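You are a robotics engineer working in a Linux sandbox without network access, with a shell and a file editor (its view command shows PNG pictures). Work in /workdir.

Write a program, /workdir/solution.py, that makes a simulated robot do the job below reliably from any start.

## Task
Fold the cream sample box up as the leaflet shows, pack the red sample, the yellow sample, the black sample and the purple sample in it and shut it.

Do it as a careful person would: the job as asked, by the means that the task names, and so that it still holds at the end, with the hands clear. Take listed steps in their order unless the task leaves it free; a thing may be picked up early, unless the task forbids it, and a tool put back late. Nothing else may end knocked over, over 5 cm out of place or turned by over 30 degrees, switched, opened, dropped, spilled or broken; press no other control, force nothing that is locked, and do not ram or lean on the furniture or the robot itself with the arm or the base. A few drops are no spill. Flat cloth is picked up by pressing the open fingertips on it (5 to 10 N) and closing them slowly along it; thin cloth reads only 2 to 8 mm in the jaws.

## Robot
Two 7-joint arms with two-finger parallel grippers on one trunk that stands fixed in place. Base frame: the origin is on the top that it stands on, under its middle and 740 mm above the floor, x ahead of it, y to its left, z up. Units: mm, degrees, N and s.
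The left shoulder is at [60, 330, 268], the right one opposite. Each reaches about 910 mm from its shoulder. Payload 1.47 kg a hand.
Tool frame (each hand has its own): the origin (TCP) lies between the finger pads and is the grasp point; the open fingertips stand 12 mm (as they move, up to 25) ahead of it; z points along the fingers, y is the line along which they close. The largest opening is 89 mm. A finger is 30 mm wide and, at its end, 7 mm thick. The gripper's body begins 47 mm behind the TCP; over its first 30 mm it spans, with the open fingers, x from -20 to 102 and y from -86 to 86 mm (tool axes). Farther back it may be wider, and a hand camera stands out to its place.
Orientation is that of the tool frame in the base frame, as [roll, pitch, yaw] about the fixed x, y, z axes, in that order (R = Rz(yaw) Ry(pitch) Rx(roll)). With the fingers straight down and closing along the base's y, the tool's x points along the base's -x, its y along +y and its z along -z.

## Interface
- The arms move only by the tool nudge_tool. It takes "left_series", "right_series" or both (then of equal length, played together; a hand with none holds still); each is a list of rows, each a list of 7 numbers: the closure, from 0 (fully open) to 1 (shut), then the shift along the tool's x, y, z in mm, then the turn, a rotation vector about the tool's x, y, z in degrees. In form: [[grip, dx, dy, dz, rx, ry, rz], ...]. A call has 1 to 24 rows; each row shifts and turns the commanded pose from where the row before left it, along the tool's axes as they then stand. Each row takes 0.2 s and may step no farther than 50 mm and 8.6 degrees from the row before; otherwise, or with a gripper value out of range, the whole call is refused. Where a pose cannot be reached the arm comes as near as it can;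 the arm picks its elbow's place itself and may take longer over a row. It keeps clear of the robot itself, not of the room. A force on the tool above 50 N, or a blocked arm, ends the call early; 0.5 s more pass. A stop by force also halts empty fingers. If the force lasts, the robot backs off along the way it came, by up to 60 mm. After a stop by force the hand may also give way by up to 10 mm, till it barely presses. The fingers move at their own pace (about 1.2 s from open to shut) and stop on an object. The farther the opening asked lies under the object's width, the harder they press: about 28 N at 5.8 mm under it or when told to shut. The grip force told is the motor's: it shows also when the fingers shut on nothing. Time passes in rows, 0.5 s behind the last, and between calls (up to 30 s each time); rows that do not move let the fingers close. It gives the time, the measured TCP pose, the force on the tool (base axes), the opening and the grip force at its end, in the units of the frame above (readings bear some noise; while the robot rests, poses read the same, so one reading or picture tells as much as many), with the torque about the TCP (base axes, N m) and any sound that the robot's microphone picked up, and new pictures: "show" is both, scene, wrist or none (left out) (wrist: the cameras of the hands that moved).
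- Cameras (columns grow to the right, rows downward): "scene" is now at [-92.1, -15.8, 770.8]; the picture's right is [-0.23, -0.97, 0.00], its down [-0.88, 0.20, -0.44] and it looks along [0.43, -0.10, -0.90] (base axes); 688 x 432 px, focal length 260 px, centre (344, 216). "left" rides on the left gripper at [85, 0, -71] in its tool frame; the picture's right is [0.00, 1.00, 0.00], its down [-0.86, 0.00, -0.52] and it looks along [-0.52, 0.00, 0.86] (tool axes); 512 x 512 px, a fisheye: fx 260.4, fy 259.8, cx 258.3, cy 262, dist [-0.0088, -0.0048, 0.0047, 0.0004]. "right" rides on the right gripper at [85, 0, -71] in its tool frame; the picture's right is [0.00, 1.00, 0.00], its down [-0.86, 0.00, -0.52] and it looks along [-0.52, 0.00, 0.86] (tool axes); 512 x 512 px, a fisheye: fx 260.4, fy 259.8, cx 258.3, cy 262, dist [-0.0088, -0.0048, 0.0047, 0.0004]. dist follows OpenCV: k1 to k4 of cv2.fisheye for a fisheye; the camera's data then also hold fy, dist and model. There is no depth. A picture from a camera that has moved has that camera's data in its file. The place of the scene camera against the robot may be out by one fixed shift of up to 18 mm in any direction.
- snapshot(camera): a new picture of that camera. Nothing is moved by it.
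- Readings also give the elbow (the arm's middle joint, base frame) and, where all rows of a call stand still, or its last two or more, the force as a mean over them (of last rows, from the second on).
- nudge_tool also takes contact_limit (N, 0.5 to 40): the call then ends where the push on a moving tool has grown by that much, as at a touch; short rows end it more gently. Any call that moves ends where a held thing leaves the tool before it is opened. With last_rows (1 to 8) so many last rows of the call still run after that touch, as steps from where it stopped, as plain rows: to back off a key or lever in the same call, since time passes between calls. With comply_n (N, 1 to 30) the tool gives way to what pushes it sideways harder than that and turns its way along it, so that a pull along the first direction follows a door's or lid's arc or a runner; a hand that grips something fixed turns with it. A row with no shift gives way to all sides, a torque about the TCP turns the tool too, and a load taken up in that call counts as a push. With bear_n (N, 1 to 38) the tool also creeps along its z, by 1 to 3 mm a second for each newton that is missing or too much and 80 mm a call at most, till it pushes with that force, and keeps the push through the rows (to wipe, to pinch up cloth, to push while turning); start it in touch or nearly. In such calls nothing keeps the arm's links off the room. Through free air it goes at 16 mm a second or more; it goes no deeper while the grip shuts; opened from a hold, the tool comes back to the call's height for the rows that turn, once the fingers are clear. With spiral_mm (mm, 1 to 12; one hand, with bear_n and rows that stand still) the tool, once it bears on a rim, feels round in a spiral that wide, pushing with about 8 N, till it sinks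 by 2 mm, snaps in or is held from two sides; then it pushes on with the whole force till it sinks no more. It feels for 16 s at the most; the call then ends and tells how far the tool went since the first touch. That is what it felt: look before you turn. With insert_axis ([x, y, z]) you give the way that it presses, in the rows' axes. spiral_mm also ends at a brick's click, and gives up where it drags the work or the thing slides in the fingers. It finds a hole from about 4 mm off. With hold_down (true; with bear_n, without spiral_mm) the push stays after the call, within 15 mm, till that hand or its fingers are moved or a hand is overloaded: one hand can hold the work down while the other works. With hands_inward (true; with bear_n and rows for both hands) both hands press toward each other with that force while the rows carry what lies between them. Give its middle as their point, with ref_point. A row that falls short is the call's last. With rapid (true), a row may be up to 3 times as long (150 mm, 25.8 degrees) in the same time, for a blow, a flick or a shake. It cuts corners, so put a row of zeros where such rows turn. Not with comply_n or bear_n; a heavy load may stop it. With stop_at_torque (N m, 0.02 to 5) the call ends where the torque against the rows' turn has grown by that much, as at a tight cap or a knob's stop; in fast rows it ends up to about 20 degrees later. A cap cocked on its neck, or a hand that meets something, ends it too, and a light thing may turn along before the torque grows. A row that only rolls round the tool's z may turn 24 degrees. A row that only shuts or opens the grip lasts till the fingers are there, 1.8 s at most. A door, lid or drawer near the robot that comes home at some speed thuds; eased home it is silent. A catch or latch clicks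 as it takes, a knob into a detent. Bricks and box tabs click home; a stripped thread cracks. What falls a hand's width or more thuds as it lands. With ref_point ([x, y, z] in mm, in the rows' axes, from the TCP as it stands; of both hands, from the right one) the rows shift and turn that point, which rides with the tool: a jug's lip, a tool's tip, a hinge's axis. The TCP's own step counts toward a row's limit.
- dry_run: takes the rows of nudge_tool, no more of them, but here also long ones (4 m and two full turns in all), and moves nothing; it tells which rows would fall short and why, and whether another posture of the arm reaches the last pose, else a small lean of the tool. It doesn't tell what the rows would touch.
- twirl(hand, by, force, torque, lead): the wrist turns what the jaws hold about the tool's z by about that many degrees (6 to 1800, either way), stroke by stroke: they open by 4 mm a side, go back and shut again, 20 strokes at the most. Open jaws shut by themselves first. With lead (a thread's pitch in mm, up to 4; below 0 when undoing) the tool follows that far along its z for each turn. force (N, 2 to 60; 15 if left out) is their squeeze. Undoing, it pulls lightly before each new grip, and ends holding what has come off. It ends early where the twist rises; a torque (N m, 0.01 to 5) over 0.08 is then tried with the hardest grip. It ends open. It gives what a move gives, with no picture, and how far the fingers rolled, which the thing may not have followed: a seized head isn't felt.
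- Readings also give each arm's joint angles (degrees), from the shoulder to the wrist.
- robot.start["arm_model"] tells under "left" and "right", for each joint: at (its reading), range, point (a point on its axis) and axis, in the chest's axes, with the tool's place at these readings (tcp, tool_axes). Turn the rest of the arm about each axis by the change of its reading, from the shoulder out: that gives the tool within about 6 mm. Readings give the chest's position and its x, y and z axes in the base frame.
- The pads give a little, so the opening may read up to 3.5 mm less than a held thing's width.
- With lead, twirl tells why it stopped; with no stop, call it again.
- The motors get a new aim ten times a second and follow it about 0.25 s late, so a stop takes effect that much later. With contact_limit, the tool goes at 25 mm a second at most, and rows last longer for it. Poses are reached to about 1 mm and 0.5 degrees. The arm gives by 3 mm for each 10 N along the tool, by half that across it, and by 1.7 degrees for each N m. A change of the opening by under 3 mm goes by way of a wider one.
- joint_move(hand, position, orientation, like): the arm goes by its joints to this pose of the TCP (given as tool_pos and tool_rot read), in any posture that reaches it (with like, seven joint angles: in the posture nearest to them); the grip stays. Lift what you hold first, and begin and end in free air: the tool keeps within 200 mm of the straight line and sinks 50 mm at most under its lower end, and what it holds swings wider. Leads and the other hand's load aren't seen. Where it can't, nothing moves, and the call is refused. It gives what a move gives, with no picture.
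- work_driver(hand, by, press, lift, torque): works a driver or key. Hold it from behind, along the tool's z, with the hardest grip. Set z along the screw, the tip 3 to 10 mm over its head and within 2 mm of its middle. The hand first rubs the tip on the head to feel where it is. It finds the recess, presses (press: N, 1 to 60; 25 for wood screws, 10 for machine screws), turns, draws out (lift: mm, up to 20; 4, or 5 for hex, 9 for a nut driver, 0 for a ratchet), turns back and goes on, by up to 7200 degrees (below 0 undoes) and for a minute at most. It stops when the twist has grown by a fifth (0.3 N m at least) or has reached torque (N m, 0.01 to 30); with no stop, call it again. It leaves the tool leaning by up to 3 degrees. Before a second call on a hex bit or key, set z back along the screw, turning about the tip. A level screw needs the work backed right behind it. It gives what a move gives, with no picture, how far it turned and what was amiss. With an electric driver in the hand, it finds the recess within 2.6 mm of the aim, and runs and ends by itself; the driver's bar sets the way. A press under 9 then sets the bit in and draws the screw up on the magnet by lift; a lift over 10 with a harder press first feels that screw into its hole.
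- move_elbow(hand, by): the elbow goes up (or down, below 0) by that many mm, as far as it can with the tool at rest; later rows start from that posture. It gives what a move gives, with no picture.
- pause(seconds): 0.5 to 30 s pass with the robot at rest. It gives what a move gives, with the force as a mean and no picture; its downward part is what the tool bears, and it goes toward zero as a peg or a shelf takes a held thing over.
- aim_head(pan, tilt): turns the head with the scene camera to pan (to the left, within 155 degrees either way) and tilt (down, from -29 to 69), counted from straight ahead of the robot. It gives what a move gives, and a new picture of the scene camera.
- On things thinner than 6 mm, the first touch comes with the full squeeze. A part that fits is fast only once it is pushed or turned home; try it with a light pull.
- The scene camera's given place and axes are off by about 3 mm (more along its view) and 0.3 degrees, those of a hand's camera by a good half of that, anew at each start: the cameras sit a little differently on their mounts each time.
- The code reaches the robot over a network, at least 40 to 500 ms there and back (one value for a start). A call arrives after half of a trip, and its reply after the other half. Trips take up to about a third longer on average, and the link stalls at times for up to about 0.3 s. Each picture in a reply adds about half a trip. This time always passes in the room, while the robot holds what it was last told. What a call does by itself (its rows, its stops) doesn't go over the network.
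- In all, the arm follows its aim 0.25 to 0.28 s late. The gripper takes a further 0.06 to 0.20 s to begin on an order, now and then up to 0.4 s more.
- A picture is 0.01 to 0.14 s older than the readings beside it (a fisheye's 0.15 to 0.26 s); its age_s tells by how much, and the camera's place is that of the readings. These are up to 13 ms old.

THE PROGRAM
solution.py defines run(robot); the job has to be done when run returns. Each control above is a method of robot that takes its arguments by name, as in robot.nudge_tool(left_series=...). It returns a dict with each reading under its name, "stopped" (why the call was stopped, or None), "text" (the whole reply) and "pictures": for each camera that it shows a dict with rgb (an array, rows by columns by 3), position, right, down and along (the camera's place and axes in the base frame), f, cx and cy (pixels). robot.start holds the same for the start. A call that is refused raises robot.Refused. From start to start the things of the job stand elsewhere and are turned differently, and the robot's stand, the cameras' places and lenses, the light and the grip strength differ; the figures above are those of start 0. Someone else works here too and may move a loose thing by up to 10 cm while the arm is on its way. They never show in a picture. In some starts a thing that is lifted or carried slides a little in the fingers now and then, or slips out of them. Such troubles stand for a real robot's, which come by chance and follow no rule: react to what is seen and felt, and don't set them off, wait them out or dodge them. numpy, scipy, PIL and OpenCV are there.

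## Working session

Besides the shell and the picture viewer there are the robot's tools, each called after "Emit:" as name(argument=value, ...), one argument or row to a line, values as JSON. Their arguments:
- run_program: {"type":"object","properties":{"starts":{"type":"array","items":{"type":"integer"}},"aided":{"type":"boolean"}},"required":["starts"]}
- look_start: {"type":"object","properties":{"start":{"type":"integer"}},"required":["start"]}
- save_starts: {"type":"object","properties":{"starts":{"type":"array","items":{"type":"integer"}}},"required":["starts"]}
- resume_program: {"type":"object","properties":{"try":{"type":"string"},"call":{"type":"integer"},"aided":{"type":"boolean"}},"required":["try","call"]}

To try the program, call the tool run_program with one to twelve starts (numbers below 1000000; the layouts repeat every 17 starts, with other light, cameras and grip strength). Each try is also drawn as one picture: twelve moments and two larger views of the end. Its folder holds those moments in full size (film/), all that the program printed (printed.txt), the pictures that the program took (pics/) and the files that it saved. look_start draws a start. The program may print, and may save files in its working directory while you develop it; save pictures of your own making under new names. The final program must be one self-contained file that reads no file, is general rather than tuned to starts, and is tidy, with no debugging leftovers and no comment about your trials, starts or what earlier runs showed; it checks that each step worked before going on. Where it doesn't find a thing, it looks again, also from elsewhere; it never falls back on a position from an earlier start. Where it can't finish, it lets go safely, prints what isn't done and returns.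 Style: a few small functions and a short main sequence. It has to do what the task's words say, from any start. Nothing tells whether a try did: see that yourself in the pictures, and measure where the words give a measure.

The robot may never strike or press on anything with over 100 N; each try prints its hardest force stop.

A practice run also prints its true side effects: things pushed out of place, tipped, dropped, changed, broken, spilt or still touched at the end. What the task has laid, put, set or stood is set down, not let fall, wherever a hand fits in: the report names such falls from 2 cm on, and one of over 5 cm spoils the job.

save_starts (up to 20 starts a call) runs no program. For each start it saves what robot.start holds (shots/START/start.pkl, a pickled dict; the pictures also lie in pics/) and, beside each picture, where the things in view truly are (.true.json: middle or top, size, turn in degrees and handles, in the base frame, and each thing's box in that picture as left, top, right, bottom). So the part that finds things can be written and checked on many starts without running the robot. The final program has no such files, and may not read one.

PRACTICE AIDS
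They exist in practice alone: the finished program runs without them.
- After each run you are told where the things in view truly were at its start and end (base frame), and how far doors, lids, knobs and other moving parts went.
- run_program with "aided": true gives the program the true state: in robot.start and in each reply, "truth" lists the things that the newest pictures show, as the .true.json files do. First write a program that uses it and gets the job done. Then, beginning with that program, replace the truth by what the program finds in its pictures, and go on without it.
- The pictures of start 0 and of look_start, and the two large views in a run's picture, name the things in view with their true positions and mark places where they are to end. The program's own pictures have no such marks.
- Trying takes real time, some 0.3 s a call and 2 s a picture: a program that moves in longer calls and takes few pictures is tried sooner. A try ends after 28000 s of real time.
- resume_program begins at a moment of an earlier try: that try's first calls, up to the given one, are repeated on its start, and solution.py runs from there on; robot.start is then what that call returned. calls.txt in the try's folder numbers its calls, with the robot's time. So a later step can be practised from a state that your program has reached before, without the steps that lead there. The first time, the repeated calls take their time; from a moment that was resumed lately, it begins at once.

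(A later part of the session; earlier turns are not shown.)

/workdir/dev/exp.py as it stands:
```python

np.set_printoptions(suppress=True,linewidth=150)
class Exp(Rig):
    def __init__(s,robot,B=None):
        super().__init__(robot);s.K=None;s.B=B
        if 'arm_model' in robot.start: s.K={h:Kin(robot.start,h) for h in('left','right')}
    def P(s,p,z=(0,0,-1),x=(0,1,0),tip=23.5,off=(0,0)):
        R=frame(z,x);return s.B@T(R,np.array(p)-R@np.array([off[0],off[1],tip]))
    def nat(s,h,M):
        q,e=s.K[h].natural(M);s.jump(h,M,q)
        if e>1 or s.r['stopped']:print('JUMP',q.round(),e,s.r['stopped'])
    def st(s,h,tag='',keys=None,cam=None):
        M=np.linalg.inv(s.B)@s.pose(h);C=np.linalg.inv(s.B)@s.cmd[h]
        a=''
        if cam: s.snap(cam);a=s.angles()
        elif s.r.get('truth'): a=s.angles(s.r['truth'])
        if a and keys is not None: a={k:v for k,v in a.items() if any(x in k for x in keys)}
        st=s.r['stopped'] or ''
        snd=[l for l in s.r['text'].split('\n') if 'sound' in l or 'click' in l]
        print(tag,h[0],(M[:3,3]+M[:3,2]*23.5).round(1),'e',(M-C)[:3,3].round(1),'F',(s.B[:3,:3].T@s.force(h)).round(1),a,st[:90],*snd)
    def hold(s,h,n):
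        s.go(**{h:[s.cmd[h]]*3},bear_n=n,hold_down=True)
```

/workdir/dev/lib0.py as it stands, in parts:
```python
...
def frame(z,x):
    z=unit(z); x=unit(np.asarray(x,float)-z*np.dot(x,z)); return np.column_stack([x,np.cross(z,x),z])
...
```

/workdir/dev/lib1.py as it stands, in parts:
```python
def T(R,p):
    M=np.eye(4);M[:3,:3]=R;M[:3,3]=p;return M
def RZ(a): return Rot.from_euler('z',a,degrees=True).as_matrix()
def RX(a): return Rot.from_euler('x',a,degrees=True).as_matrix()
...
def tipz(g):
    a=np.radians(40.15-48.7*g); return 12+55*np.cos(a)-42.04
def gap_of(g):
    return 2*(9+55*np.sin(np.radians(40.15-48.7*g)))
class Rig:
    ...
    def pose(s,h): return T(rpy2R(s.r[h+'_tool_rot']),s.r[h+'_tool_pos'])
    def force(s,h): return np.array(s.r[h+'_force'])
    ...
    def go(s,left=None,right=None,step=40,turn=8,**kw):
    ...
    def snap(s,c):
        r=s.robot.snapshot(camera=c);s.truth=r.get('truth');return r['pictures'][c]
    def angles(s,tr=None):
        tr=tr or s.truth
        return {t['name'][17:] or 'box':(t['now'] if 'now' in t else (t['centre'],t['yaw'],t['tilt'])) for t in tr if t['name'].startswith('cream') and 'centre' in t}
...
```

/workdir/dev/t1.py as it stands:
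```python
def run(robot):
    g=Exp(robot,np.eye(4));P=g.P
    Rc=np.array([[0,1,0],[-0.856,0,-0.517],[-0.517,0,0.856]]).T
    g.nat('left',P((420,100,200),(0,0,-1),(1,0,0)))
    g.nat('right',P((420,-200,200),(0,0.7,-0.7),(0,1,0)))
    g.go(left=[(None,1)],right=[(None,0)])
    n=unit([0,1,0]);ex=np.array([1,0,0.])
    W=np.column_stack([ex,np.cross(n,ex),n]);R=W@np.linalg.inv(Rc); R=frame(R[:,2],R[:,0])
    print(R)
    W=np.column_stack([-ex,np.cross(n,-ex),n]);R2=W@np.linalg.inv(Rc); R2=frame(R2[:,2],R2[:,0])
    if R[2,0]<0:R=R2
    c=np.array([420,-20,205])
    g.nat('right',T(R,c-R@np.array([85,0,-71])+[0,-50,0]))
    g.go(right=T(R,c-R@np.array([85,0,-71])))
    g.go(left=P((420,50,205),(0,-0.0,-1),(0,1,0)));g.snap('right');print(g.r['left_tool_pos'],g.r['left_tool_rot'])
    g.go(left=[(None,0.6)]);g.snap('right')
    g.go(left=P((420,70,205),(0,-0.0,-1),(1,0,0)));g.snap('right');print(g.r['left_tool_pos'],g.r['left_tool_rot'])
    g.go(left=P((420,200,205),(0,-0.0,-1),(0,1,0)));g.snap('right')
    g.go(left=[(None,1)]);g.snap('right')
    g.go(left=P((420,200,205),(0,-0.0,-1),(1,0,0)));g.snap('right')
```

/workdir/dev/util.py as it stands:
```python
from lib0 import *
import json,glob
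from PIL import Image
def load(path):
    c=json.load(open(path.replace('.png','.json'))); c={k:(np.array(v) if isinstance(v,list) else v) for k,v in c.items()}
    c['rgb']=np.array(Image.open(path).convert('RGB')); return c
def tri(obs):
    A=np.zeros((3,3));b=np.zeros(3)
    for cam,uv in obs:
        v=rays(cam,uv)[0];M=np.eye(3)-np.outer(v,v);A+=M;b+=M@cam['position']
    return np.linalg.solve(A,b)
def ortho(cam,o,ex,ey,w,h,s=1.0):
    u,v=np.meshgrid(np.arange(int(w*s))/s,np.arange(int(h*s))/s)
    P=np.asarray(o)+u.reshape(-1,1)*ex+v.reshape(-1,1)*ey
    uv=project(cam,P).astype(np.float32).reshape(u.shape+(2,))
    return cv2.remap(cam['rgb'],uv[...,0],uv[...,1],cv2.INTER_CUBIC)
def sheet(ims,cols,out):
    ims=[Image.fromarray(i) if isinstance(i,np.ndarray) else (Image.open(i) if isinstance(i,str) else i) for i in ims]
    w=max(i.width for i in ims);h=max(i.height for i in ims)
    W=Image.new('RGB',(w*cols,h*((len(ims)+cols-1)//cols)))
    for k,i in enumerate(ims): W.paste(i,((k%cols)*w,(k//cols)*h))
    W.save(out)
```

```bash
cd /workdir/dev && python3 - <<'EOF'
s=open('t1.py').read()
s=s.replace("""    g.nat('left',P((420,100,200),(0,0,-1),(1,0,0)))
    g.nat('right',P((420,-200,200),(0,0.7,-0.7),(0,1,0)))
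""","""    g.go(right=P((450,-150,280),(0,0,-1),(-1,-0.5,0)))
    g.nat('right',P((420,-200,200),(0,0.7,-0.7),(0,1,0)))
    g.nat('left',P((420,300,280),(0,0,-1),(1,0,0)))
""").replace("    g.go(left=P((420,50,205)","    g.go(left=P((420,250,205),(0,-0.0,-1),(0,1,0)))\n    g.go(left=P((420,50,205)")
open('t1.py','w').write(s)
EOF
cat lib0.py lib1.py lib2.py exp.py t1.py > ../solution.py
```

```text
(no output)
```

Emit:
run_program(
  starts=[4],
  aided=true,
)

```text
start 4: the program crashed; ended at 11 s after 5 calls; force stops 0; side effects: none; picture: runs/011_start4/film.png
truly, at the start (base frame, mm): cream sample box middle [273.0, -27.0, 2.0], turned 79.0 degrees; red sample middle [479.0, 189.0, 18.0], turned 60.0 degrees; cream sample box inside top [271.0, -27.0, 3.0], turned 79.0 degrees; yellow sample middle [518.0, 254.0, 18.0], turned 60.0 degrees; black sample middle [414.0, 227.0, 18.0], turned 60.0 degrees; purple sample middle [452.0, 293.0, 18.0], turned 60.0 degrees; cream sample box inner wall middle [411.0, -55.0, 2.0], turned to -0.0 degrees (shut 90.0, open 0.0); cream sample box right front ear middle [384.0, 62.0, 2.0], turned to -0.0 degrees (shut 90.0, open 0.0); cream sample box wall top middle [386.0, -50.0, 2.0], turned to -0.0 degrees (shut 90.0, open 0.0); cream sample box front wall middle [360.0, -44.0, 2.0], turned to -0.0 degrees (shut 90.0, open 0.0); cream sample box right side middle [294.0, 80.0, 2.0], turned to 0.0 degrees (shut 90.0, open 0.0); cream sample box left front ear middle [341.0, -152.0, 2.0], turned to -0.0 degrees (shut 90.0, open 0.0); sample board middle [466.0, 241.0, 4.0], turned 60.0 degrees; cream sample box left side middle [251.0, -134.0, 2.0], turned to 0.0 degrees (shut 90.0,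 open 0.0); cream sample box right back ear middle [207.0, 97.0, 2.0], turned to 0.0 degrees (shut 90.0, open 0.0); cream sample box back wall middle [185.0, -10.0, 2.0], turned to -0.0 degrees (shut 90.0, open 0.0)
truly, at the end (base frame, mm): cream sample box middle [273.0, -27.0, 2.0], turned 79.0 degrees; red sample middle [479.0, 189.0, 18.0], turned 60.0 degrees; cream sample box inside top [271.0, -27.0, 3.0], turned 79.0 degrees; yellow sample middle [518.0, 254.0, 18.0], turned 60.0 degrees; black sample middle [414.0, 227.0, 18.0], turned 60.0 degrees; purple sample middle [452.0, 293.0, 18.0], turned 60.0 degrees; cream sample box left front ear middle [341.0, -152.0, 2.0], turned to -0.0 degrees (shut 90.0, open 0.0); cream sample box inner wall middle [411.0, -55.0, 2.0], turned to -0.0 degrees (shut 90.0, open 0.0); cream sample box wall top middle [386.0, -50.0, 2.0], turned to -0.0 degrees (shut 90.0, open 0.0); cream sample box front wall middle [360.0, -44.0, 2.0], turned to -0.0 degrees (shut 90.0, open 0.0); cream sample box left side middle [251.0, -134.0, 2.0], turned to 0.0 degrees (shut 90.0, open 0.0); sample board middle [466.0, 241.0, 4.0], turned 60.0 degrees; cream sample box left back ear middle [165.0, -116.0, 2.0], turned to 0.0 degrees (shut 90.0, open 0.0); cream sample box right front ear middle [384.0, 62.0, 2.0], turned to -0.0 degrees (shut 90.0, open 0.0); cream sample box back wall middle [185.0, -10.0, 2.0], turned to -0.0 degrees (shut 90.0, open 0.0); cream sample box right side middle [294.0, 80.0, 2.0], turned to 0.0 degrees (shut 90.0, open 0.0)
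truly, parts that move: cream sample box inner wall turns from 90 (shut) to 0 (open) degrees: -0 at the start, -0 to -0 on the way, -0 at the end; cream sample box right front ear turns from 90 (shut) to 0 (open) degrees: -0 at the start, -0 to -0 on the way, -0 at the end; cream sample box wall top turns from 90 (shut) to 0 (open) degrees: -0 at the start, -0 to -0 on the way, -0 at the end; cream sample box front wall turns from 90 (shut) to 0 (open) degrees: -0 at the start, -0 to -0 on the way, -0 at the end; cream sample box right side turns from 90 (shut) to 0 (open) degrees: 0 at the start, 0 to 0 on the way, 0 at the end; cream sample box left front ear turns from 90 (shut) to 0 (open) degrees: -0 at the start, -0 to -0 on the way, -0 at the end; cream sample box left side turns from 90 (shut) to 0 (open) degrees: 0 at the start, 0 to 0 on the way, 0 at the end; cream sample box right back ear turns from 90 (shut) to 0 (open) degrees: 0 at the start, 0 to 0 on the way, 0 at the end
[[ 0.          1.          0.        ]
 [-0.51699354  0.          0.8559893 ]
 [ 0.8559893  -0.          0.51699354]]
Traceback (most recent call last):
  File "solution.py", line 152, in run
    g.nat('right',T(R,c-R@np.array([85,0,-71])+[0,-50,0]))
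    ~~~~~^^^^^^^^^^^^^^^^^^^^^^^^^^^^^^^^^^^^^^^^^^^^^^^^^
  File "solution.py", line 126, in nat
    q,e=s.K[h].natural(M);s.jump(h,M,q)
                          ~~~~~~^^^^^^^
  File "solution.py", line 77, in jump
    s.r=s.robot.joint_move(hand=h,position=M[:3,3].tolist(),orientation=R2rpy(M[:3,:3]),**kw);s.cmd[h]=M.copy()
        ~~~~~~~~~~~~~~~~~~^^^^^^^^^^^^^^^^^^^^^^^^^^^^^^^^^^^^^^^^^^^^^^^^^^^^^^^^^^^^^^^^^^^
Refused: it found no way there; nothing moved
```

```bash
cd /workdir/dev && cat > t1.py <<'EOF'
def run(robot):
    g=Exp(robot,np.eye(4));P=g.P
    g.go(left=[(None,1)])
    def probe(R,tag):
        pts=np.array([[x,y,24.5] for x in(-15,15) for y in(-7,7)]);low=-(pts@R.T)[:,2].min()
        p=np.array([330,60,0])-R[:,2]*24*[1,1,0]
        g.go(left=T(R,p+[0,0,low+14]))
        g.go(left=T(R,p+[0,0,low+8]))
        g.go(left=T(R,p+[0,0,low-6]),step=1,contact_limit=2)
        M=g.cmd['left'].copy();M[2,3]-=1;g.go(left=[M]*4)
        M=g.pose('left');low2=-(pts@M[:3,:3].T)[:,2].min()
        print(tag,'z',round(M[2,3]-3,2),'box model',round(low2,2),'tilt',round(np.degrees(np.arccos(-M[2,2])),1),g.force('left'))
        g.go(left=T(R,p+[0,0,low+14]))
    R0=frame((0,0,-1),(1,0,0))
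    g.go(right=P((450,-250,280),(0,0,-1),(-1,-0.5,0)))
    g.nat('left',P((330,60,100),(0,0,-1),(1,0,0)))
    for a in (0,5,10,20,30,40,50,55): probe(RX(-a)@R0,f'about x {a}')
    g.go(left=P((330,60,60),(0,0,-1),(0,-1,0)))
    R0=frame((0,0,-1),(0,-1,0))
    for a in (5,10,20,30,45,55,65): probe(RX(-a)@R0,f'about y {a}')
EOF
cat lib0.py lib1.py lib2.py exp.py t1.py > ../solution.py
```

```text
(no output)
```

Emit:
run_program(
  starts=[4],
  aided=true,
)

```text
start 4: the program ran to its end; ended at 120 s after 79 calls; force stops 0; side effects: none; picture: runs/012_start4/film.png
truly, at the start (base frame, mm): cream sample box middle [273.0, -27.0, 2.0], turned 79.0 degrees; red sample middle [479.0, 189.0, 18.0], turned 60.0 degrees; cream sample box inside top [271.0, -27.0, 3.0], turned 79.0 degrees; yellow sample middle [518.0, 254.0, 18.0], turned 60.0 degrees; black sample middle [414.0, 227.0, 18.0], turned 60.0 degrees; purple sample middle [452.0, 293.0, 18.0], turned 60.0 degrees; cream sample box inner wall middle [411.0, -55.0, 2.0], turned to -0.0 degrees (shut 90.0, open 0.0); cream sample box right front ear middle [384.0, 62.0, 2.0], turned to -0.0 degrees (shut 90.0, open 0.0); cream sample box wall top middle [386.0, -50.0, 2.0], turned to -0.0 degrees (shut 90.0, open 0.0); cream sample box front wall middle [360.0, -44.0, 2.0], turned to -0.0 degrees (shut 90.0, open 0.0); cream sample box right side middle [294.0, 80.0, 2.0], turned to 0.0 degrees (shut 90.0, open 0.0); cream sample box left front ear middle [341.0, -152.0, 2.0], turned to -0.0 degrees (shut 90.0, open 0.0); sample board middle [466.0, 241.0, 4.0], turned 60.0 degrees; cream sample box left side middle [251.0, -134.0, 2.0], turned to 0.0 degrees (shut 90.0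, open 0.0); cream sample box right back ear middle [207.0, 97.0, 2.0], turned to 0.0 degrees (shut 90.0, open 0.0); cream sample box back wall middle [185.0, -10.0, 2.0], turned to -0.0 degrees (shut 90.0, open 0.0)
truly, at the end (base frame, mm): cream sample box middle [274.0, -29.0, 2.0], turned 78.0 degrees; red sample middle [479.0, 189.0, 18.0], turned 60.0 degrees; cream sample box inside top [272.0, -28.0, 3.0], turned 78.0 degrees; yellow sample middle [518.0, 254.0, 18.0], turned 60.0 degrees; black sample middle [414.0, 227.0, 18.0], turned 60.0 degrees; purple sample middle [452.0, 293.0, 18.0], turned 60.0 degrees; cream sample box right side middle [296.0, 78.0, 2.0], turned to -0.0 degrees (shut 90.0, open 0.0); cream sample box right front ear middle [386.0, 60.0, 2.0], turned to 0.0 degrees (shut 90.0, open 0.0); cream sample box right back ear middle [209.0, 96.0, 2.0], turned to 0.0 degrees (shut 90.0, open 0.0); cream sample box front wall middle [361.0, -47.0, 2.0], turned to 0.0 degrees (shut 90.0, open 0.0); cream sample box wall top middle [387.0, -52.0, 2.0], turned to -0.0 degrees (shut 90.0, open 0.0); cream sample box inner wall middle [412.0, -57.0, 2.0], turned to -0.0 degrees (shut 90.0, open 0.0); cream sample box back wall middle [187.0, -11.0, 2.0], turned to -0.0 degrees (shut 90.0, open 0.0); sample board middle [466.0, 241.0, 4.0], turned 60.0 degrees; cream sample box right lid wing middle [122.0, 104.0, 2.0], turned to 0.0 degrees (shut 90.0, open 0.0); cream sample box left side middle [252.0, -135.0, 2.0], turned to -0.0 degrees (shut 90.0, open 0.0)
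truly, parts that move: cream sample box inner wall turns from 90 (shut) to 0 (open) degrees: -0 at the start, -0 to -0 on the way, -0 at the end; cream sample box right front ear turns from 90 (shut) to 0 (open) degrees: -0 at the start, -0 to -0 on the way, 0 at the end; cream sample box wall top turns from 90 (shut) to 0 (open) degrees: -0 at the start, -0 to -0 on the way, -0 at the end; cream sample box front wall turns from 90 (shut) to 0 (open) degrees: -0 at the start, -0 to -0 on the way, 0 at the end; cream sample box right side turns from 90 (shut) to 0 (open) degrees: 0 at the start, 0 to 0 on the way, -0 at the end; cream sample box left front ear turns from 90 (shut) to 0 (open) degrees: -0 at the start, -0 to -0 on the way, 0 at the end; cream sample box left side turns from 90 (shut) to 0 (open) degrees: 0 at the start, 0 to 0 on the way, -0 at the end; cream sample box right back ear turns from 90 (shut) to 0 (open) degrees: 0 at the start, 0 to 0 on the way, 0 at the end
about x 0 z 24.4 box model 24.53 tilt 0.1 [-1.  -0.4  1.7]
about x 5 z 24.2 box model 24.99 tilt 4.7 [-0.7 -0.6  2. ]
about x 10 z 24.4 box model 25.39 tilt 10.4 [-0.4  0.5  2.1]
about x 20 z 24.1 box model 25.45 tilt 19.7 [ 0.2 -0.8  3.5]
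about x 30 z 23.4 box model 24.68 tilt 30.3 [-0.9  0.6  2.6]
about x 40 z 21.5 box model 23.32 tilt 40.0 [0.  0.  2.5]
about x 50 z 20.4 box model 21.11 tilt 50.2 [-1.3  0.7  3.1]
about x 55 z 20.0 box model 19.78 tilt 55.2 [-0.2  0.2  3.5]
about y 5 z 25.4 box model 25.73 tilt 4.9 [-0.2  1.1  2.6]
about y 10 z 26.5 box model 26.74 tilt 10.0 [-1.   0.4  2.3]
about y 20 z 27.8 box model 28.16 tilt 20.0 [-1.6  0.2  3.9]
about y 30 z 28.5 box model 28.74 tilt 29.9 [-1.2 -0.7  3.1]
about y 45 z 27.7 box model 27.97 tilt 44.8 [-1.4  0.4  3.2]
about y 55 z 26.1 box model 26.27 tilt 55.4 [-0.1  0.6  2.8]
about y 65 z 23.8 box model 23.97 tilt 65.0 [-0.3  0.3  3.3]
```

```bash
cd /workdir/dev && cat > t1.py <<'EOF'
def run(robot):
    g=Exp(robot,T(RZ(79),(273,-27,0)));P=g.P;k=['right side','box']
    zr=(0,0,-1);xr=(0,-1,0)
    g.go(right=[P((-20,0,20),(0.4,0,-1),xr),P((-55,0,20),(0.15,0,-1),xr),P((-55,0,4),(0.15,0,-1),xr)])
    g.hold('right',20);g.st('right','hold',k)
    G=0.6;gap=gap_of(G);print(gap,tipz(G))
    zl=(-0.12,0,-1);xl=(0,-1,0)
    s=np.sign(frame(zl,xl)[0,1])
    def Q(p,z=zl): return P(p,z,xl,tip=tipz(G),off=(0,s*gap/2))
    g.go(left=[Q((160,0,25)),(Q((140,0,15)),G),Q((140,0,6))]);print(g.r['left_finger_gap'])
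    g.go(left=Q((140,0,-4)),step=2,contact_limit=2);g.st('left','table',k)
    def pad(): return (np.linalg.inv(g.B)@g.pose('left')@[0,s*gap/2,tipz(G),1])[:3]
    z=pad()[2];print(pad())
    g.go(left=Q((120,0,z)),step=1.5,contact_limit=4);g.st('left','edge',k);print(pad())
    x=pad()[0]
    def arc(a): r=np.radians(a);return Q((x-4-45*(1-np.cos(r)),0,z+45*np.sin(r)))
    g.go(left=[arc(0)]);g.st('left',0,k)
    g.go(left=[arc(a) for a in (6,14,22,30)]);g.st('left',30,k);print(pad())
    for p in [(112,20),(100,20),(92,25),(87,25),(80,25),(70,22),(65,15)]:
        g.go(left=[Q((p[0],0,p[1]))]*5,step=5);g.st('left',p,k)
    g.go(left=[Q((80,0,25)),Q((100,0,25))],step=5);g.st('left','rel',k,'scene')
    g.go(left=[Q((140,0,25))],step=5);g.st('left','rel',k,'scene')
EOF
cat lib0.py lib1.py lib2.py exp.py t1.py > ../solution.py
```

```text
(no output)
```

Emit:
resume_program(
  try="007_start4",
  call=10,
  aided=true,
)

```text
start 4: the program ran to its end; ended at 50 s after 18 calls; force stops 0; side effects: sample box is still touched; picture: runs/013_start4/film.png
truly, at the start (base frame, mm): cream sample box middle [273.0, -27.0, 2.0], turned 79.0 degrees; red sample middle [479.0, 189.0, 18.0], turned 60.0 degrees; cream sample box inside top [271.0, -27.0, 3.0], turned 79.0 degrees; yellow sample middle [518.0, 254.0, 18.0], turned 60.0 degrees; black sample middle [414.0, 227.0, 18.0], turned 60.0 degrees; purple sample middle [452.0, 293.0, 18.0], turned 60.0 degrees; cream sample box inner wall middle [411.0, -55.0, 2.0], turned to -0.0 degrees (shut 90.0, open 0.0); cream sample box right front ear middle [384.0, 62.0, 2.0], turned to -0.0 degrees (shut 90.0, open 0.0); cream sample box wall top middle [386.0, -50.0, 2.0], turned to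 -0.0 degrees (shut 90.0, open 0.0); cream sample box front wall middle [360.0, -44.0, 2.0], turned to -0.0 degrees (shut 90.0, open 0.0); cream sample box right side middle [294.0, 80.0, 2.0], turned to 0.0 degrees (shut 90.0, open 0.0); cream sample box left front ear middle [341.0, -152.0, 2.0], turned to -0.0 degrees (shut 90.0, open 0.0); sample board middle [466.0, 241.0, 4.0], turned 60.0 degrees; cream sample box left side middle [251.0, -134.0, 2.0], turned to 0.0 degrees (shut 90.0, open 0.0); cream sample box right back ear middle [207.0, 97.0, 2.0], turned to 0.0 degrees (shut 90.0, open 0.0); cream sample box back wall middle [185.0, -10.0, 2.0], turned to -0.0 degrees (shut 90.0, open 0.0)
truly, at the end (base frame, mm): cream sample box middle [274.0, -29.0, 2.0], turned 79.0 degrees; red sample middle [479.0, 189.0, 18.0], turned 60.0 degrees; cream sample box inside top [272.0, -29.0, 3.0], turned 79.0 degrees; black sample middle [414.0, 227.0, 18.0], turned 60.0 degrees; purple sample middle [452.0, 293.0, 18.0], turned 60.0 degrees; cream sample box right side middle [295.0, 78.0, 5.0], turned to 8.8 degrees (shut 90.0, open 0.0); cream sample box left side middle [253.0, -136.0, 2.0], turned to 0.4 degrees (shut 90.0, open 0.0); cream sample box right back ear middle [208.0, 95.0, 5.0], turned to 0.1 degrees (shut 90.0, open 0.0); cream sample box right front ear middle [385.0, 60.0, 5.0], turned to 0.0 degrees (shut 90.0, open 0.0); cream sample box front wall middle [361.0, -46.0, 2.0], turned to 0.2 degrees (shut 90.0, open 0.0); cream sample box left back ear middle [166.0, -119.0, 2.0], turned to 0.1 degrees (shut 90.0, open 0.0); cream sample box left front ear middle [343.0, -154.0, 2.0], turned to 0.2 degrees (shut 90.0, open 0.0); cream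 sample box back wall middle [186.0, -12.0, 2.0], turned to 0.2 degrees (shut 90.0, open 0.0); cream sample box wall top middle [387.0, -51.0, 2.0], turned to -0.0 degrees (shut 90.0, open 0.0); cream sample box inner wall middle [412.0, -56.0, 2.0], turned to -0.0 degrees (shut 90.0, open 0.0); cream sample box right lid wing middle [120.0, 102.0, 2.0], turned to -0.0 degrees (shut 90.0, open 0.0)
truly, parts that move: cream sample box inner wall turns from 90 (shut) to 0 (open) degrees: -0 at the start, -0 to -0 on the way, -0 at the end; cream sample box right front ear turns from 90 (shut) to 0 (open) degrees: -0 at the start, -0 to -0 on the way, 0 at the end; cream sample box wall top turns from 90 (shut) to 0 (open) degrees: -0 at the start, -0 to -0 on the way, -0 at the end; cream sample box front wall turns from 90 (shut) to 0 (open) degrees: -0 at the start, -0 to 0.2 on the way, 0.2 at the end; cream sample box right side turns from 90 (shut) to 0 (open) degrees: 0 at the start, 0 to 28.2 on the way, 8.8 at the end; cream sample box left front ear turns from 90 (shut) to 0 (open) degrees: -0 at the start, -0 to 0.3 on the way, 0.2 at the end; cream sample box left side turns from 90 (shut) to 0 (open) degrees: 0 at the start, 0 to 0.4 on the way, 0.4 at the end; cream sample box right back ear turns from 90 (shut) to 0 (open) degrees: 0 at the start, 0 to 0.1 on the way, 0.1 at the end
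hold r [-54.3  -0.9   3.6] e [0. 0. 0.] F [-5.   2.1 18.4] {'box': ([274.0, -26.0, 2.0], 79.0, 0), 'right side': 0.0} 
38.85705263677862 23.962276237457452
36.3
table l [120.7   0.8   3.9] e [0. 0. 0.] F [-0.5  0.2  1.3] {'box': ([274.0, -26.0, 2.0], 79.0, 0), 'right side': 0.0} stopped in row 4 (left hand): the force on the tool changed by as much as was asked; the c
[139.97458801   0.75439353   1.10587159]
edge l [114.4   0.6   4. ] e [0. 0. 0.] F [2.  0.3 0.3] {'box': ([274.0, -26.0, 2.0], 79.0, 0), 'right side': 0.0} stopped in row 8 (left hand): the force on the tool changed by as much as was asked; the c
[133.64497006   0.50504651   1.23463006]
0 l [113.7   0.5   3.7] e [ 3.   0.5 -0.1] F [8.7 1.  3.2] {'box': ([274.0, -26.0, 2.0], 79.0, 0), 'right side': -0.0} 
30 l [107.8   0.8  24.9] e [ 3.2  0.8 -1.4] F [ 7.6 -1.4  0.1] {'box': ([274.0, -26.0, 2.0], 79.0, 0), 'right side': 28.2} 
[127.06025907   1.01189509  22.35061516]
(112, 20) l [92.3  0.3 22.6] e [-0.5  0.3 -0.2] F [-0.5 -0.1 -0.2] {'box': ([273.0, -30.0, 2.0], 79.0, 0), 'right side': 8.8} 
(100, 20) l [80.5 -0.3 22.5] e [-0.3 -0.3 -0.3] F [ 0.2 -0.2 -0.4] {'box': ([274.0, -30.0, 2.0], 79.0, 0), 'right side': 8.8} 
(92, 25) l [72.7 -0.  27.4] e [-0.1  0.  -0.4] F [-0.3 -0.1  0.6] {'box': ([274.0, -30.0, 2.0], 79.0, 0), 'right side': 8.8} 
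(87, 25) l [67.2 -0.1 27.3] e [-0.6 -0.1 -0.5] F [-0.1  0.2 -0.3] {'box': ([274.0, -30.0, 2.0], 79.0, 0), 'right side': 8.8} 
(80, 25) l [60.4 -0.2 27.3] e [-0.4 -0.2 -0.5] F [ 0.3  0.1 -0.6] {'box': ([274.0, -30.0, 2.0], 79.0, 0), 'right side': 8.8} 
(70, 22) l [50.  -0.2 24.2] e [-0.8 -0.2 -0.6] F [-0.1 -0.7 -0.1] {'box': ([274.0, -30.0, 2.0], 79.0, 0), 'right side': 8.8} 
(65, 15) l [45.5 -0.2 17.4] e [-0.2 -0.2 -0.4] F [-0.8  0.9 -0.6] {'box': ([274.0, -29.0, 2.0], 79.0, 0), 'right side': 8.8} 
rel l [80.2 -0.2 27.7] e [-0.5 -0.2 -0.1] F [0.6 0.7 1.1] {'box': ([274.0, -29.0, 2.0], 79.0, 0), 'right side': 8.8} 
rel l [120.5   0.8  26.9] e [-0.3  0.8 -0.9] F [ 1.   0.7 -0.5] {'box': ([274.0, -29.0, 2.0], 79.0, 0), 'right side': 8.8}
```

```bash
cd /workdir/dev && cat > t1.py <<'EOF'
def run(robot):
    g=Exp(robot,T(RZ(79),(273.6,-29.3,0)));P=g.P;k=['right side','box']
    G=0.6;gap=36.5;g.grip['left']=G
    zl=(-0.4,0,-1);xl=(0,-1,0)
    s=np.sign(frame(zl,xl)[0,1])
    def Q(p,z=zl): return P(p,z,xl,tip=tipz(G),off=(0,s*gap/2))
    g.go(left=[Q((142,0,20)),Q((140,0,6)),Q((138,0,3)),Q((125,0,3)),Q((116,0,8))],step=6);g.st('left','under',k)
    def arc(a,r=30):
        t=np.radians(a);return Q((86.5+r*np.cos(t)+1.5*np.sin(t),0,max(3,1.5+r*np.sin(t)-1.5*np.cos(t))),zl if a<60 else (0.0,0,-1))
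    last=15
    for a in (45,70,90,110,130,150,170):
        g.go(left=[arc(b) for b in np.arange(last,a,12)]+[arc(a)]*5);g.st('left',a,k)
        last=max(10,a-70)
        g.go(left=[arc(b) for b in np.arange(a,last,-12)]+[arc(last)]);g.st('left','  rel',k)
    g.r=robot.pause(seconds=30);g.st('left','  30s',k,'scene')
    g.r=robot.pause(seconds=30);g.st('left','  60s',k,'scene')
EOF
cat lib0.py lib1.py lib2.py exp.py t1.py > ../solution.py; tail -3 ../runs/013_start4/calls.txt
```

```text
26 46.7 s snapshot
27 49.4 s nudge_tool
28 49.7 s snapshot
```

Emit:
resume_program(
  try="013_start4",
  call=28,
  aided=true,
)

```text
start 4: the program ran to its end; ended at 155 s after 19 calls; force stops 1, the hardest at 55 N; side effects: sample box is still touched; sample box right side is still touched; picture: runs/014_start4/film.png
truly, at the start (base frame, mm): cream sample box middle [273.0, -27.0, 2.0], turned 79.0 degrees; red sample middle [479.0, 189.0, 18.0], turned 60.0 degrees; cream sample box inside top [271.0, -27.0, 3.0], turned 79.0 degrees; yellow sample middle [518.0, 254.0, 18.0], turned 60.0 degrees; black sample middle [414.0, 227.0, 18.0], turned 60.0 degrees; purple sample middle [452.0, 293.0, 18.0], turned 60.0 degrees; cream sample box inner wall middle [411.0, -55.0, 2.0], turned to -0.0 degrees (shut 90.0, open 0.0); cream sample box right front ear middle [384.0, 62.0, 2.0], turned to -0.0 degrees (shut 90.0, open 0.0); cream sample box wall top middle [386.0, -50.0, 2.0], turned to -0.0 degrees (shut 90.0, open 0.0); cream sample box front wall middle [360.0, -44.0, 2.0], turned to -0.0 degrees (shut 90.0, open 0.0); cream sample box right side middle [294.0, 80.0, 2.0], turned to 0.0 degrees (shut 90.0, open 0.0); cream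 sample box left front ear middle [341.0, -152.0, 2.0], turned to -0.0 degrees (shut 90.0, open 0.0); sample board middle [466.0, 241.0, 4.0], turned 60.0 degrees; cream sample box left side middle [251.0, -134.0, 2.0], turned to 0.0 degrees (shut 90.0, open 0.0); cream sample box right back ear middle [207.0, 97.0, 2.0], turned to 0.0 degrees (shut 90.0, open 0.0); cream sample box back wall middle [185.0, -10.0, 2.0], turned to -0.0 degrees (shut 90.0, open 0.0)
truly, at the end (base frame, mm): cream sample box middle [271.0, -38.0, 2.0], turned 78.0 degrees; red sample middle [479.0, 189.0, 18.0], turned 60.0 degrees; cream sample box inside top [270.0, -38.0, 3.0], turned 78.0 degrees; black sample middle [414.0, 227.0, 18.0], turned 60.0 degrees; purple sample middle [452.0, 293.0, 18.0], turned 60.0 degrees; cream sample box right side middle [290.0, 49.0, 24.0], turned to 84.3 degrees (shut 90.0, open 0.0); cream sample box left side middle [249.0, -145.0, 2.0], turned to 0.4 degrees (shut 90.0, open 0.0); cream sample box right back ear middle [203.0, 67.0, 24.0], turned to -1.5 degrees (shut 90.0, open 0.0); cream sample box right front ear middle [380.0, 31.0, 24.0], turned to -1.5 degrees (shut 90.0, open 0.0); cream sample box front wall middle [359.0, -56.0, 2.0], turned to 0.2 degrees (shut 90.0, open 0.0); cream sample box back wall middle [184.0, -20.0, 2.0], turned to 0.0 degrees (shut 90.0, open 0.0); cream sample box left front ear middle [339.0, -164.0, 2.0], turned to 0.3 degrees (shut 90.0, open 0.0); cream sample box left back ear middle [162.0, -127.0, 2.0], turned to 0.3 degrees (shut 90.0, open 0.0); cream sample box wall top middle [384.0, -62.0, 2.0], turned to -0.0 degrees (shut 90.0, open 0.0); cream sample box inner wall middle [409.0, -67.0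, 2.0], turned to -0.0 degrees (shut 90.0, open 0.0); cream sample box right lid wing middle [119.0, 94.0, 2.0], turned to 0.0 degrees (shut 90.0, open 0.0)
truly, parts that move: cream sample box inner wall turns from 90 (shut) to 0 (open) degrees: -0 at the start, -0 to -0 on the way, -0 at the end; cream sample box right front ear turns from 90 (shut) to 0 (open) degrees: -0 at the start, -3.8 to -0 on the way, -1.5 at the end; cream sample box wall top turns from 90 (shut) to 0 (open) degrees: -0 at the start, -0 to -0 on the way, -0 at the end; cream sample box front wall turns from 90 (shut) to 0 (open) degrees: -0 at the start, -0 to 0.2 on the way, 0.2 at the end; cream sample box right side turns from 90 (shut) to 0 (open) degrees: 0 at the start, 0 to 136.4 on the way, 84.3 at the end; cream sample box left front ear turns from 90 (shut) to 0 (open) degrees: -0 at the start, -0 to 0.3 on the way, 0.3 at the end; cream sample box left side turns from 90 (shut) to 0 (open) degrees: 0 at the start, 0 to 0.4 on the way, 0.4 at the end; cream sample box right back ear turns from 90 (shut) to 0 (open) degrees: 0 at the start, -3.8 to 0.1 on the way, -1.5 at the end
under l [107.5   0.   13.6] e [ 8.   0.  -1.4] F [17.4  1.6  3.5] {'box': ([273.0, -32.0, 2.0], 79.0, 0), 'right side': 13.5} 
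45 l [95.4  0.1 28.3] e [ 3.4  0.1 -0.6] F [ 5.9 -0.2  1.1] {'box': ([273.0, -32.0, 2.0], 79.0, 0), 'right side': 44.0} 
  rel l [102.8  -0.   12.3] e [ 3.1 -0.1 -0.1] F [6.  0.7 1.7] {'box': ([273.0, -31.0, 2.0], 79.0, 0), 'right side': 25.3} 
70 l [80.9 -0.4 29.9] e [ 0.9 -0.4  0.3] F [3.8 0.1 0.7] {'box': ([273.0, -31.0, 2.0], 79.0, 0), 'right side': 73.1} 
  rel l [100.9  -0.8  12.2] e [ 1.3 -0.7 -0.3] F [-0.1 -0.5  0.2] {'box': ([273.0, -31.0, 2.0], 79.0, 0), 'right side': 37.2} 
90 l [70.9 -0.1 31.6] e [ 1.1 -0.1 -0.4] F [ 1.8  0.3 -0.4] {'box': ([273.0, -31.0, 2.0], 79.0, 0), 'right side': 86.8} 
  rel l [99.3 -0.9 17.5] e [ 0.9 -0.8 -0.1] F [ 0.1 -0.1  0.2] {'box': ([273.0, -30.0, 2.0], 79.0, 0), 'right side': 44.3} 
110 l [61.2 -0.7 30.6] e [ 1.6 -0.7 -0.1] F [3.7 1.7 0.6] {'box': ([273.0, -30.0, 2.0], 79.0, 0), 'right side': 103.9} 
  rel l [94.7 -0.  26.2] e [ 1.   0.  -0.7] F [ 0.5  0.4 -0.4] {'box': ([274.0, -30.0, 2.0], 79.0, 0), 'right side': 53.9} 
130 l [51.7 -0.8 26.5] e [ 1.7 -0.7  0.6] F [6.2 1.4 4.3] {'box': ([274.0, -30.0, 2.0], 79.0, 0), 'right side': 124.2} 
  rel l [84.9 -1.  27.2] e [ 0.4 -0.9  0. ] F [-0.  -0.3  0. ] {'box': ([274.0, -30.0, 2.0], 79.0, 0), 'right side': 69.1} 
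150 l [47.3 -2.5 22.6] e [ 5.  -2.4  4.3] F [18.   5.3 15.4] {'box': ([274.0, -31.0, 1.0], 79.0, 0), 'right side': 136.4} 
  rel l [75.5 -0.5 31.3] e [ 0.6 -0.4  0.1] F [-0.2 -0.4  0.7] {'box': ([274.0, -31.0, 2.0], 79.0, 0), 'right side': 80.9} 
170 l [44.5 -4.  21.3] e [0. 0. 0.] F [ 2.9 -1.   6.3] {'box': ([273.0, -36.0, 2.0], 78.0, 0), 'right side': 135.5} stopped in row 11 (left hand): the force on the tool passed its limit at 55 N (the reading
  rel l [65.3  1.  29.5] e [ 0.7  1.1 -2.3] F [-0.   0.6  0.7] {'box': ([271.0, -38.0, 2.0], 78.0, 0), 'right side': 84.0} 
  30s l [65.1  1.  29.5] e [ 0.5  1.  -2.3] F [0.5 0.2 0.6] {'box': ([271.0, -38.0, 2.0], 78.0, 0), 'right side': 84.3} 
  60s l [65.1  1.  29.5] e [ 0.5  1.  -2.3] F [ 0.9  0.1 -0.5] {'box': ([271.0, -38.0, 2.0], 78.0, 0), 'right side': 84.3}
```

```bash
cd /workdir/dev; python3 -c "
from util import *
out=[]
for s in range(17):
    c=load(f'../shots/{s}/pics/000_scene.png')
    k=0.28
    im=ortho(c,(750,650,0),np.array([0,-1,0]),np.array([-1,0,0]),1300,1000,k)
    im=cv2.convertScaleAbs(im,alpha=110/np.median(im[im>0])*0.8)
    for x in range(-200,751,100):
        for y in range(-600,601,100): cv2.circle(im,(int((650-y)*k),int((750-x)*k)),2 if (x,y)==(0,0) or (x,y)==(300,0) else 0,(255,0,0),-1 if (x,y) in((0,0),(300,0)) else 2)
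    cv2.putText(im,str(s),(5,20),0,0.7,(255,255,0),2)
    out.append(im)
sheet(out,4,'/tmp/a.png')"
```

```text
(no output)
```

View /tmp/a.png

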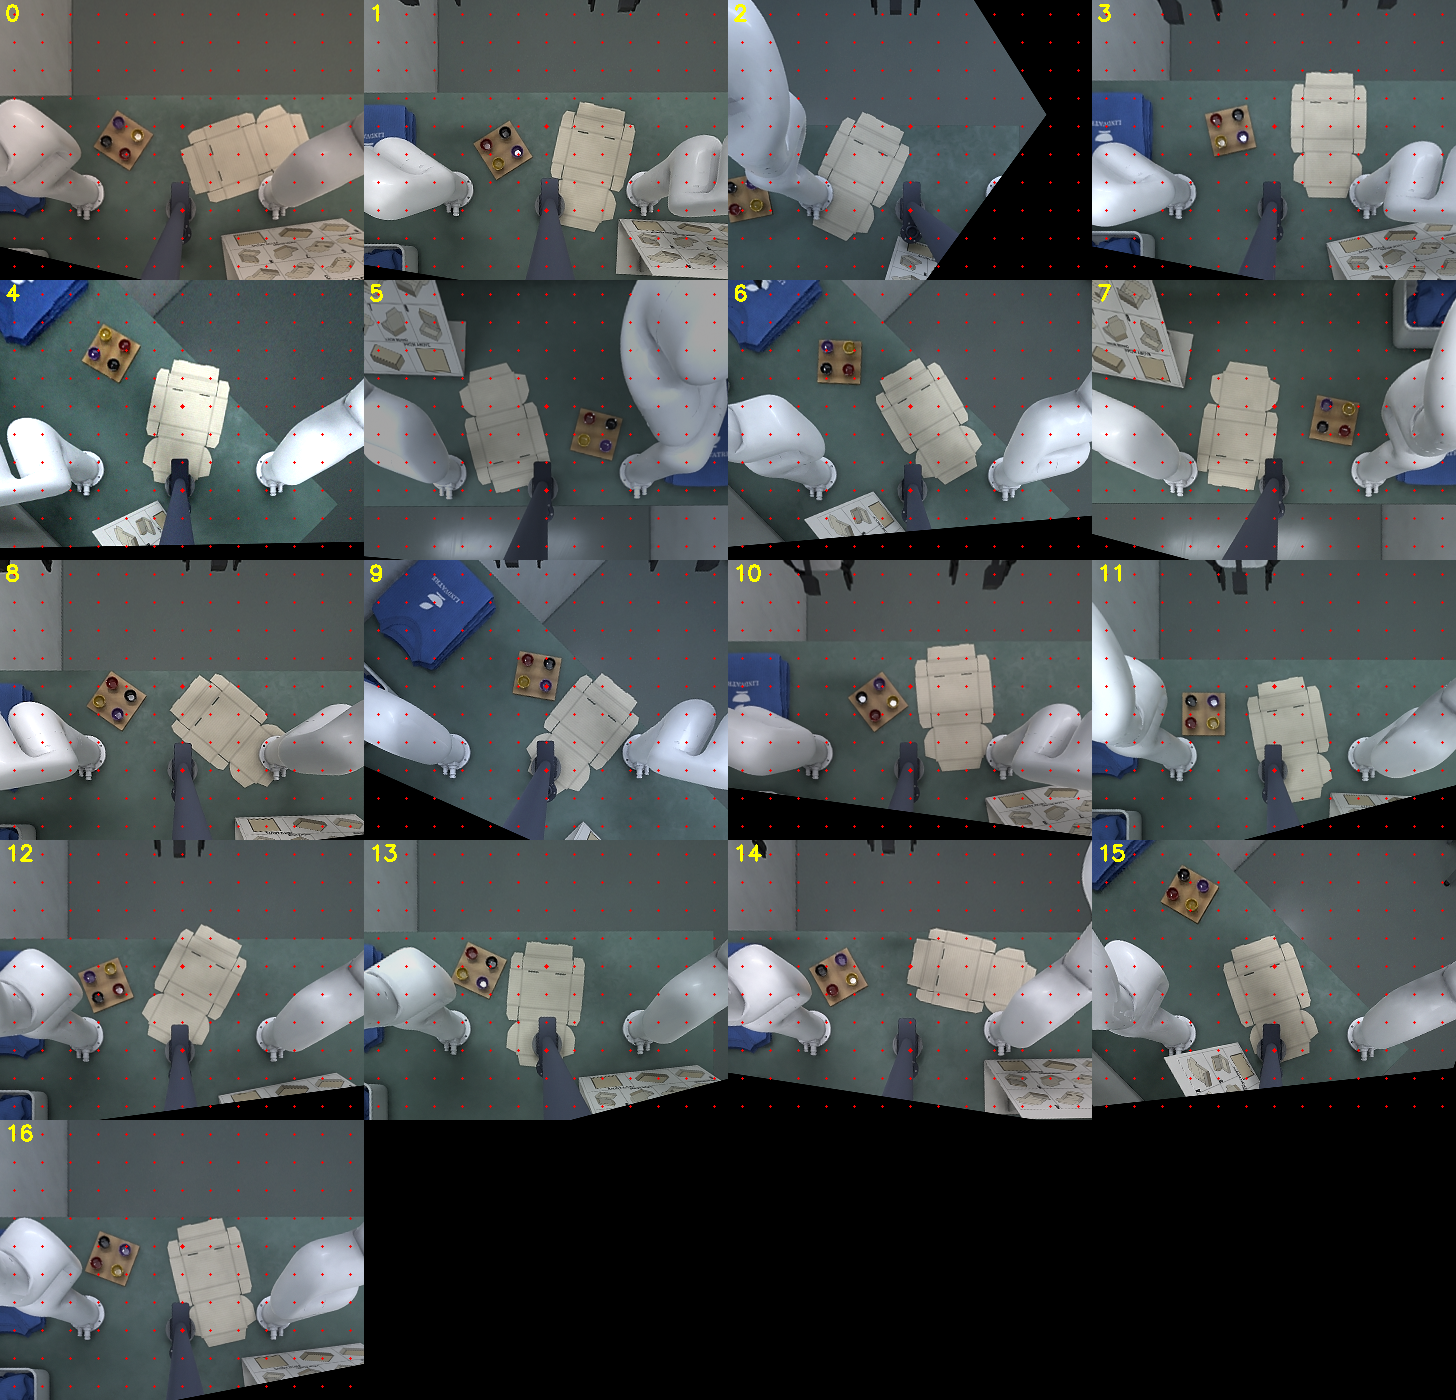

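```bash
cd /workdir/dev
cat >> exp.py <<'EOF'
    def find(s,tr=None):
        tr=tr or s.r.get('truth') or s.truth
        L={'left side':(-86.5,0),'right side':(86.5,0),'front wall':(0,-66.5),'back wall':(0,66.5)}
        t={x['name']:x for x in tr};b=t['cream sample box'];a=[];w=[]
        for k,v in L.items():
            if 'cream sample box '+k in t: a.append(v);w.append(t['cream sample box '+k]['pivot'][:2])
        a.append((0,0));w.append(b['centre'][:2]);a=np.array(a,float);w=np.array(w,float)
        yaw=b['yaw']
        if len(a)>3:
            A=a-a.mean(0);W=w-w.mean(0);yaw=np.degrees(np.arctan2((A[:,0]*W[:,1]-A[:,1]*W[:,0]).sum(),(A*W).sum()))
        R=RZ(yaw);s.B=T(R,np.r_[w.mean(0)-R[:2,:2]@a.mean(0),0]);return s.B
    def A(s,tag='',cam='scene'):
        s.snap(cam);a=s.angles();b=a.pop('box',None)
        print(tag,b,' '.join(f"{''.join(w[0] for w in k.split())}={v:.0f}" for k,v in sorted(a.items()) if abs(v)>0.9))
EOF
cat > t1.py <<'EOF'
def run(robot):
    g=Exp(robot);g.find(robot.start['truth']);P=g.P;k=['box']
    g.r=robot.aim_head(pan=0,tilt=62)
    g.go(left=T(g.cmd['left'][:3,:3],(440,250,330)))
    g.nat('right',P((0,40,100),x=(0,1,0),tip=12))
    g.go(right=[P((0,40,10),x=(0,1,0),tip=12)])
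    g.go(right=[g.cmd['right']]*6,bear_n=8);g.st('right','press',k)
    B0=g.B;rel=np.linalg.inv(B0)@g.cmd['right']
    g.B=T(RZ(-90),(335,30,0))
    g.go(right=g.B@rel,step=12,turn=3,bear_n=8);g.st('right','drag',k)
    g.go(right=P((0,40,100),x=(0,1,0),tip=12));g.A('dragged')
    g.go(right=[(P((-20,0,100),(-0.3,0,-1),(0,1,0)),1)])
    print(g.find()[:2,3],g.r['right_joint angles'])
    g.nat('left',P((-150,0,100),(0.3,0,-1),(0,1,0)))
    g.go(left=[(None,1)])
EOF
cat lib0.py lib1.py lib2.py exp.py t1.py > ../solution.py; sed -i 's/g.go(right=\[(P((-20,0,100),(-0.3,0,-1),(0,1,0)),1)\])/g.go(right=[(P((40,0,100),(-0.3,0,-1),(0,1,0)),1)])/' ../solution.py
```

```text
(no output)
```

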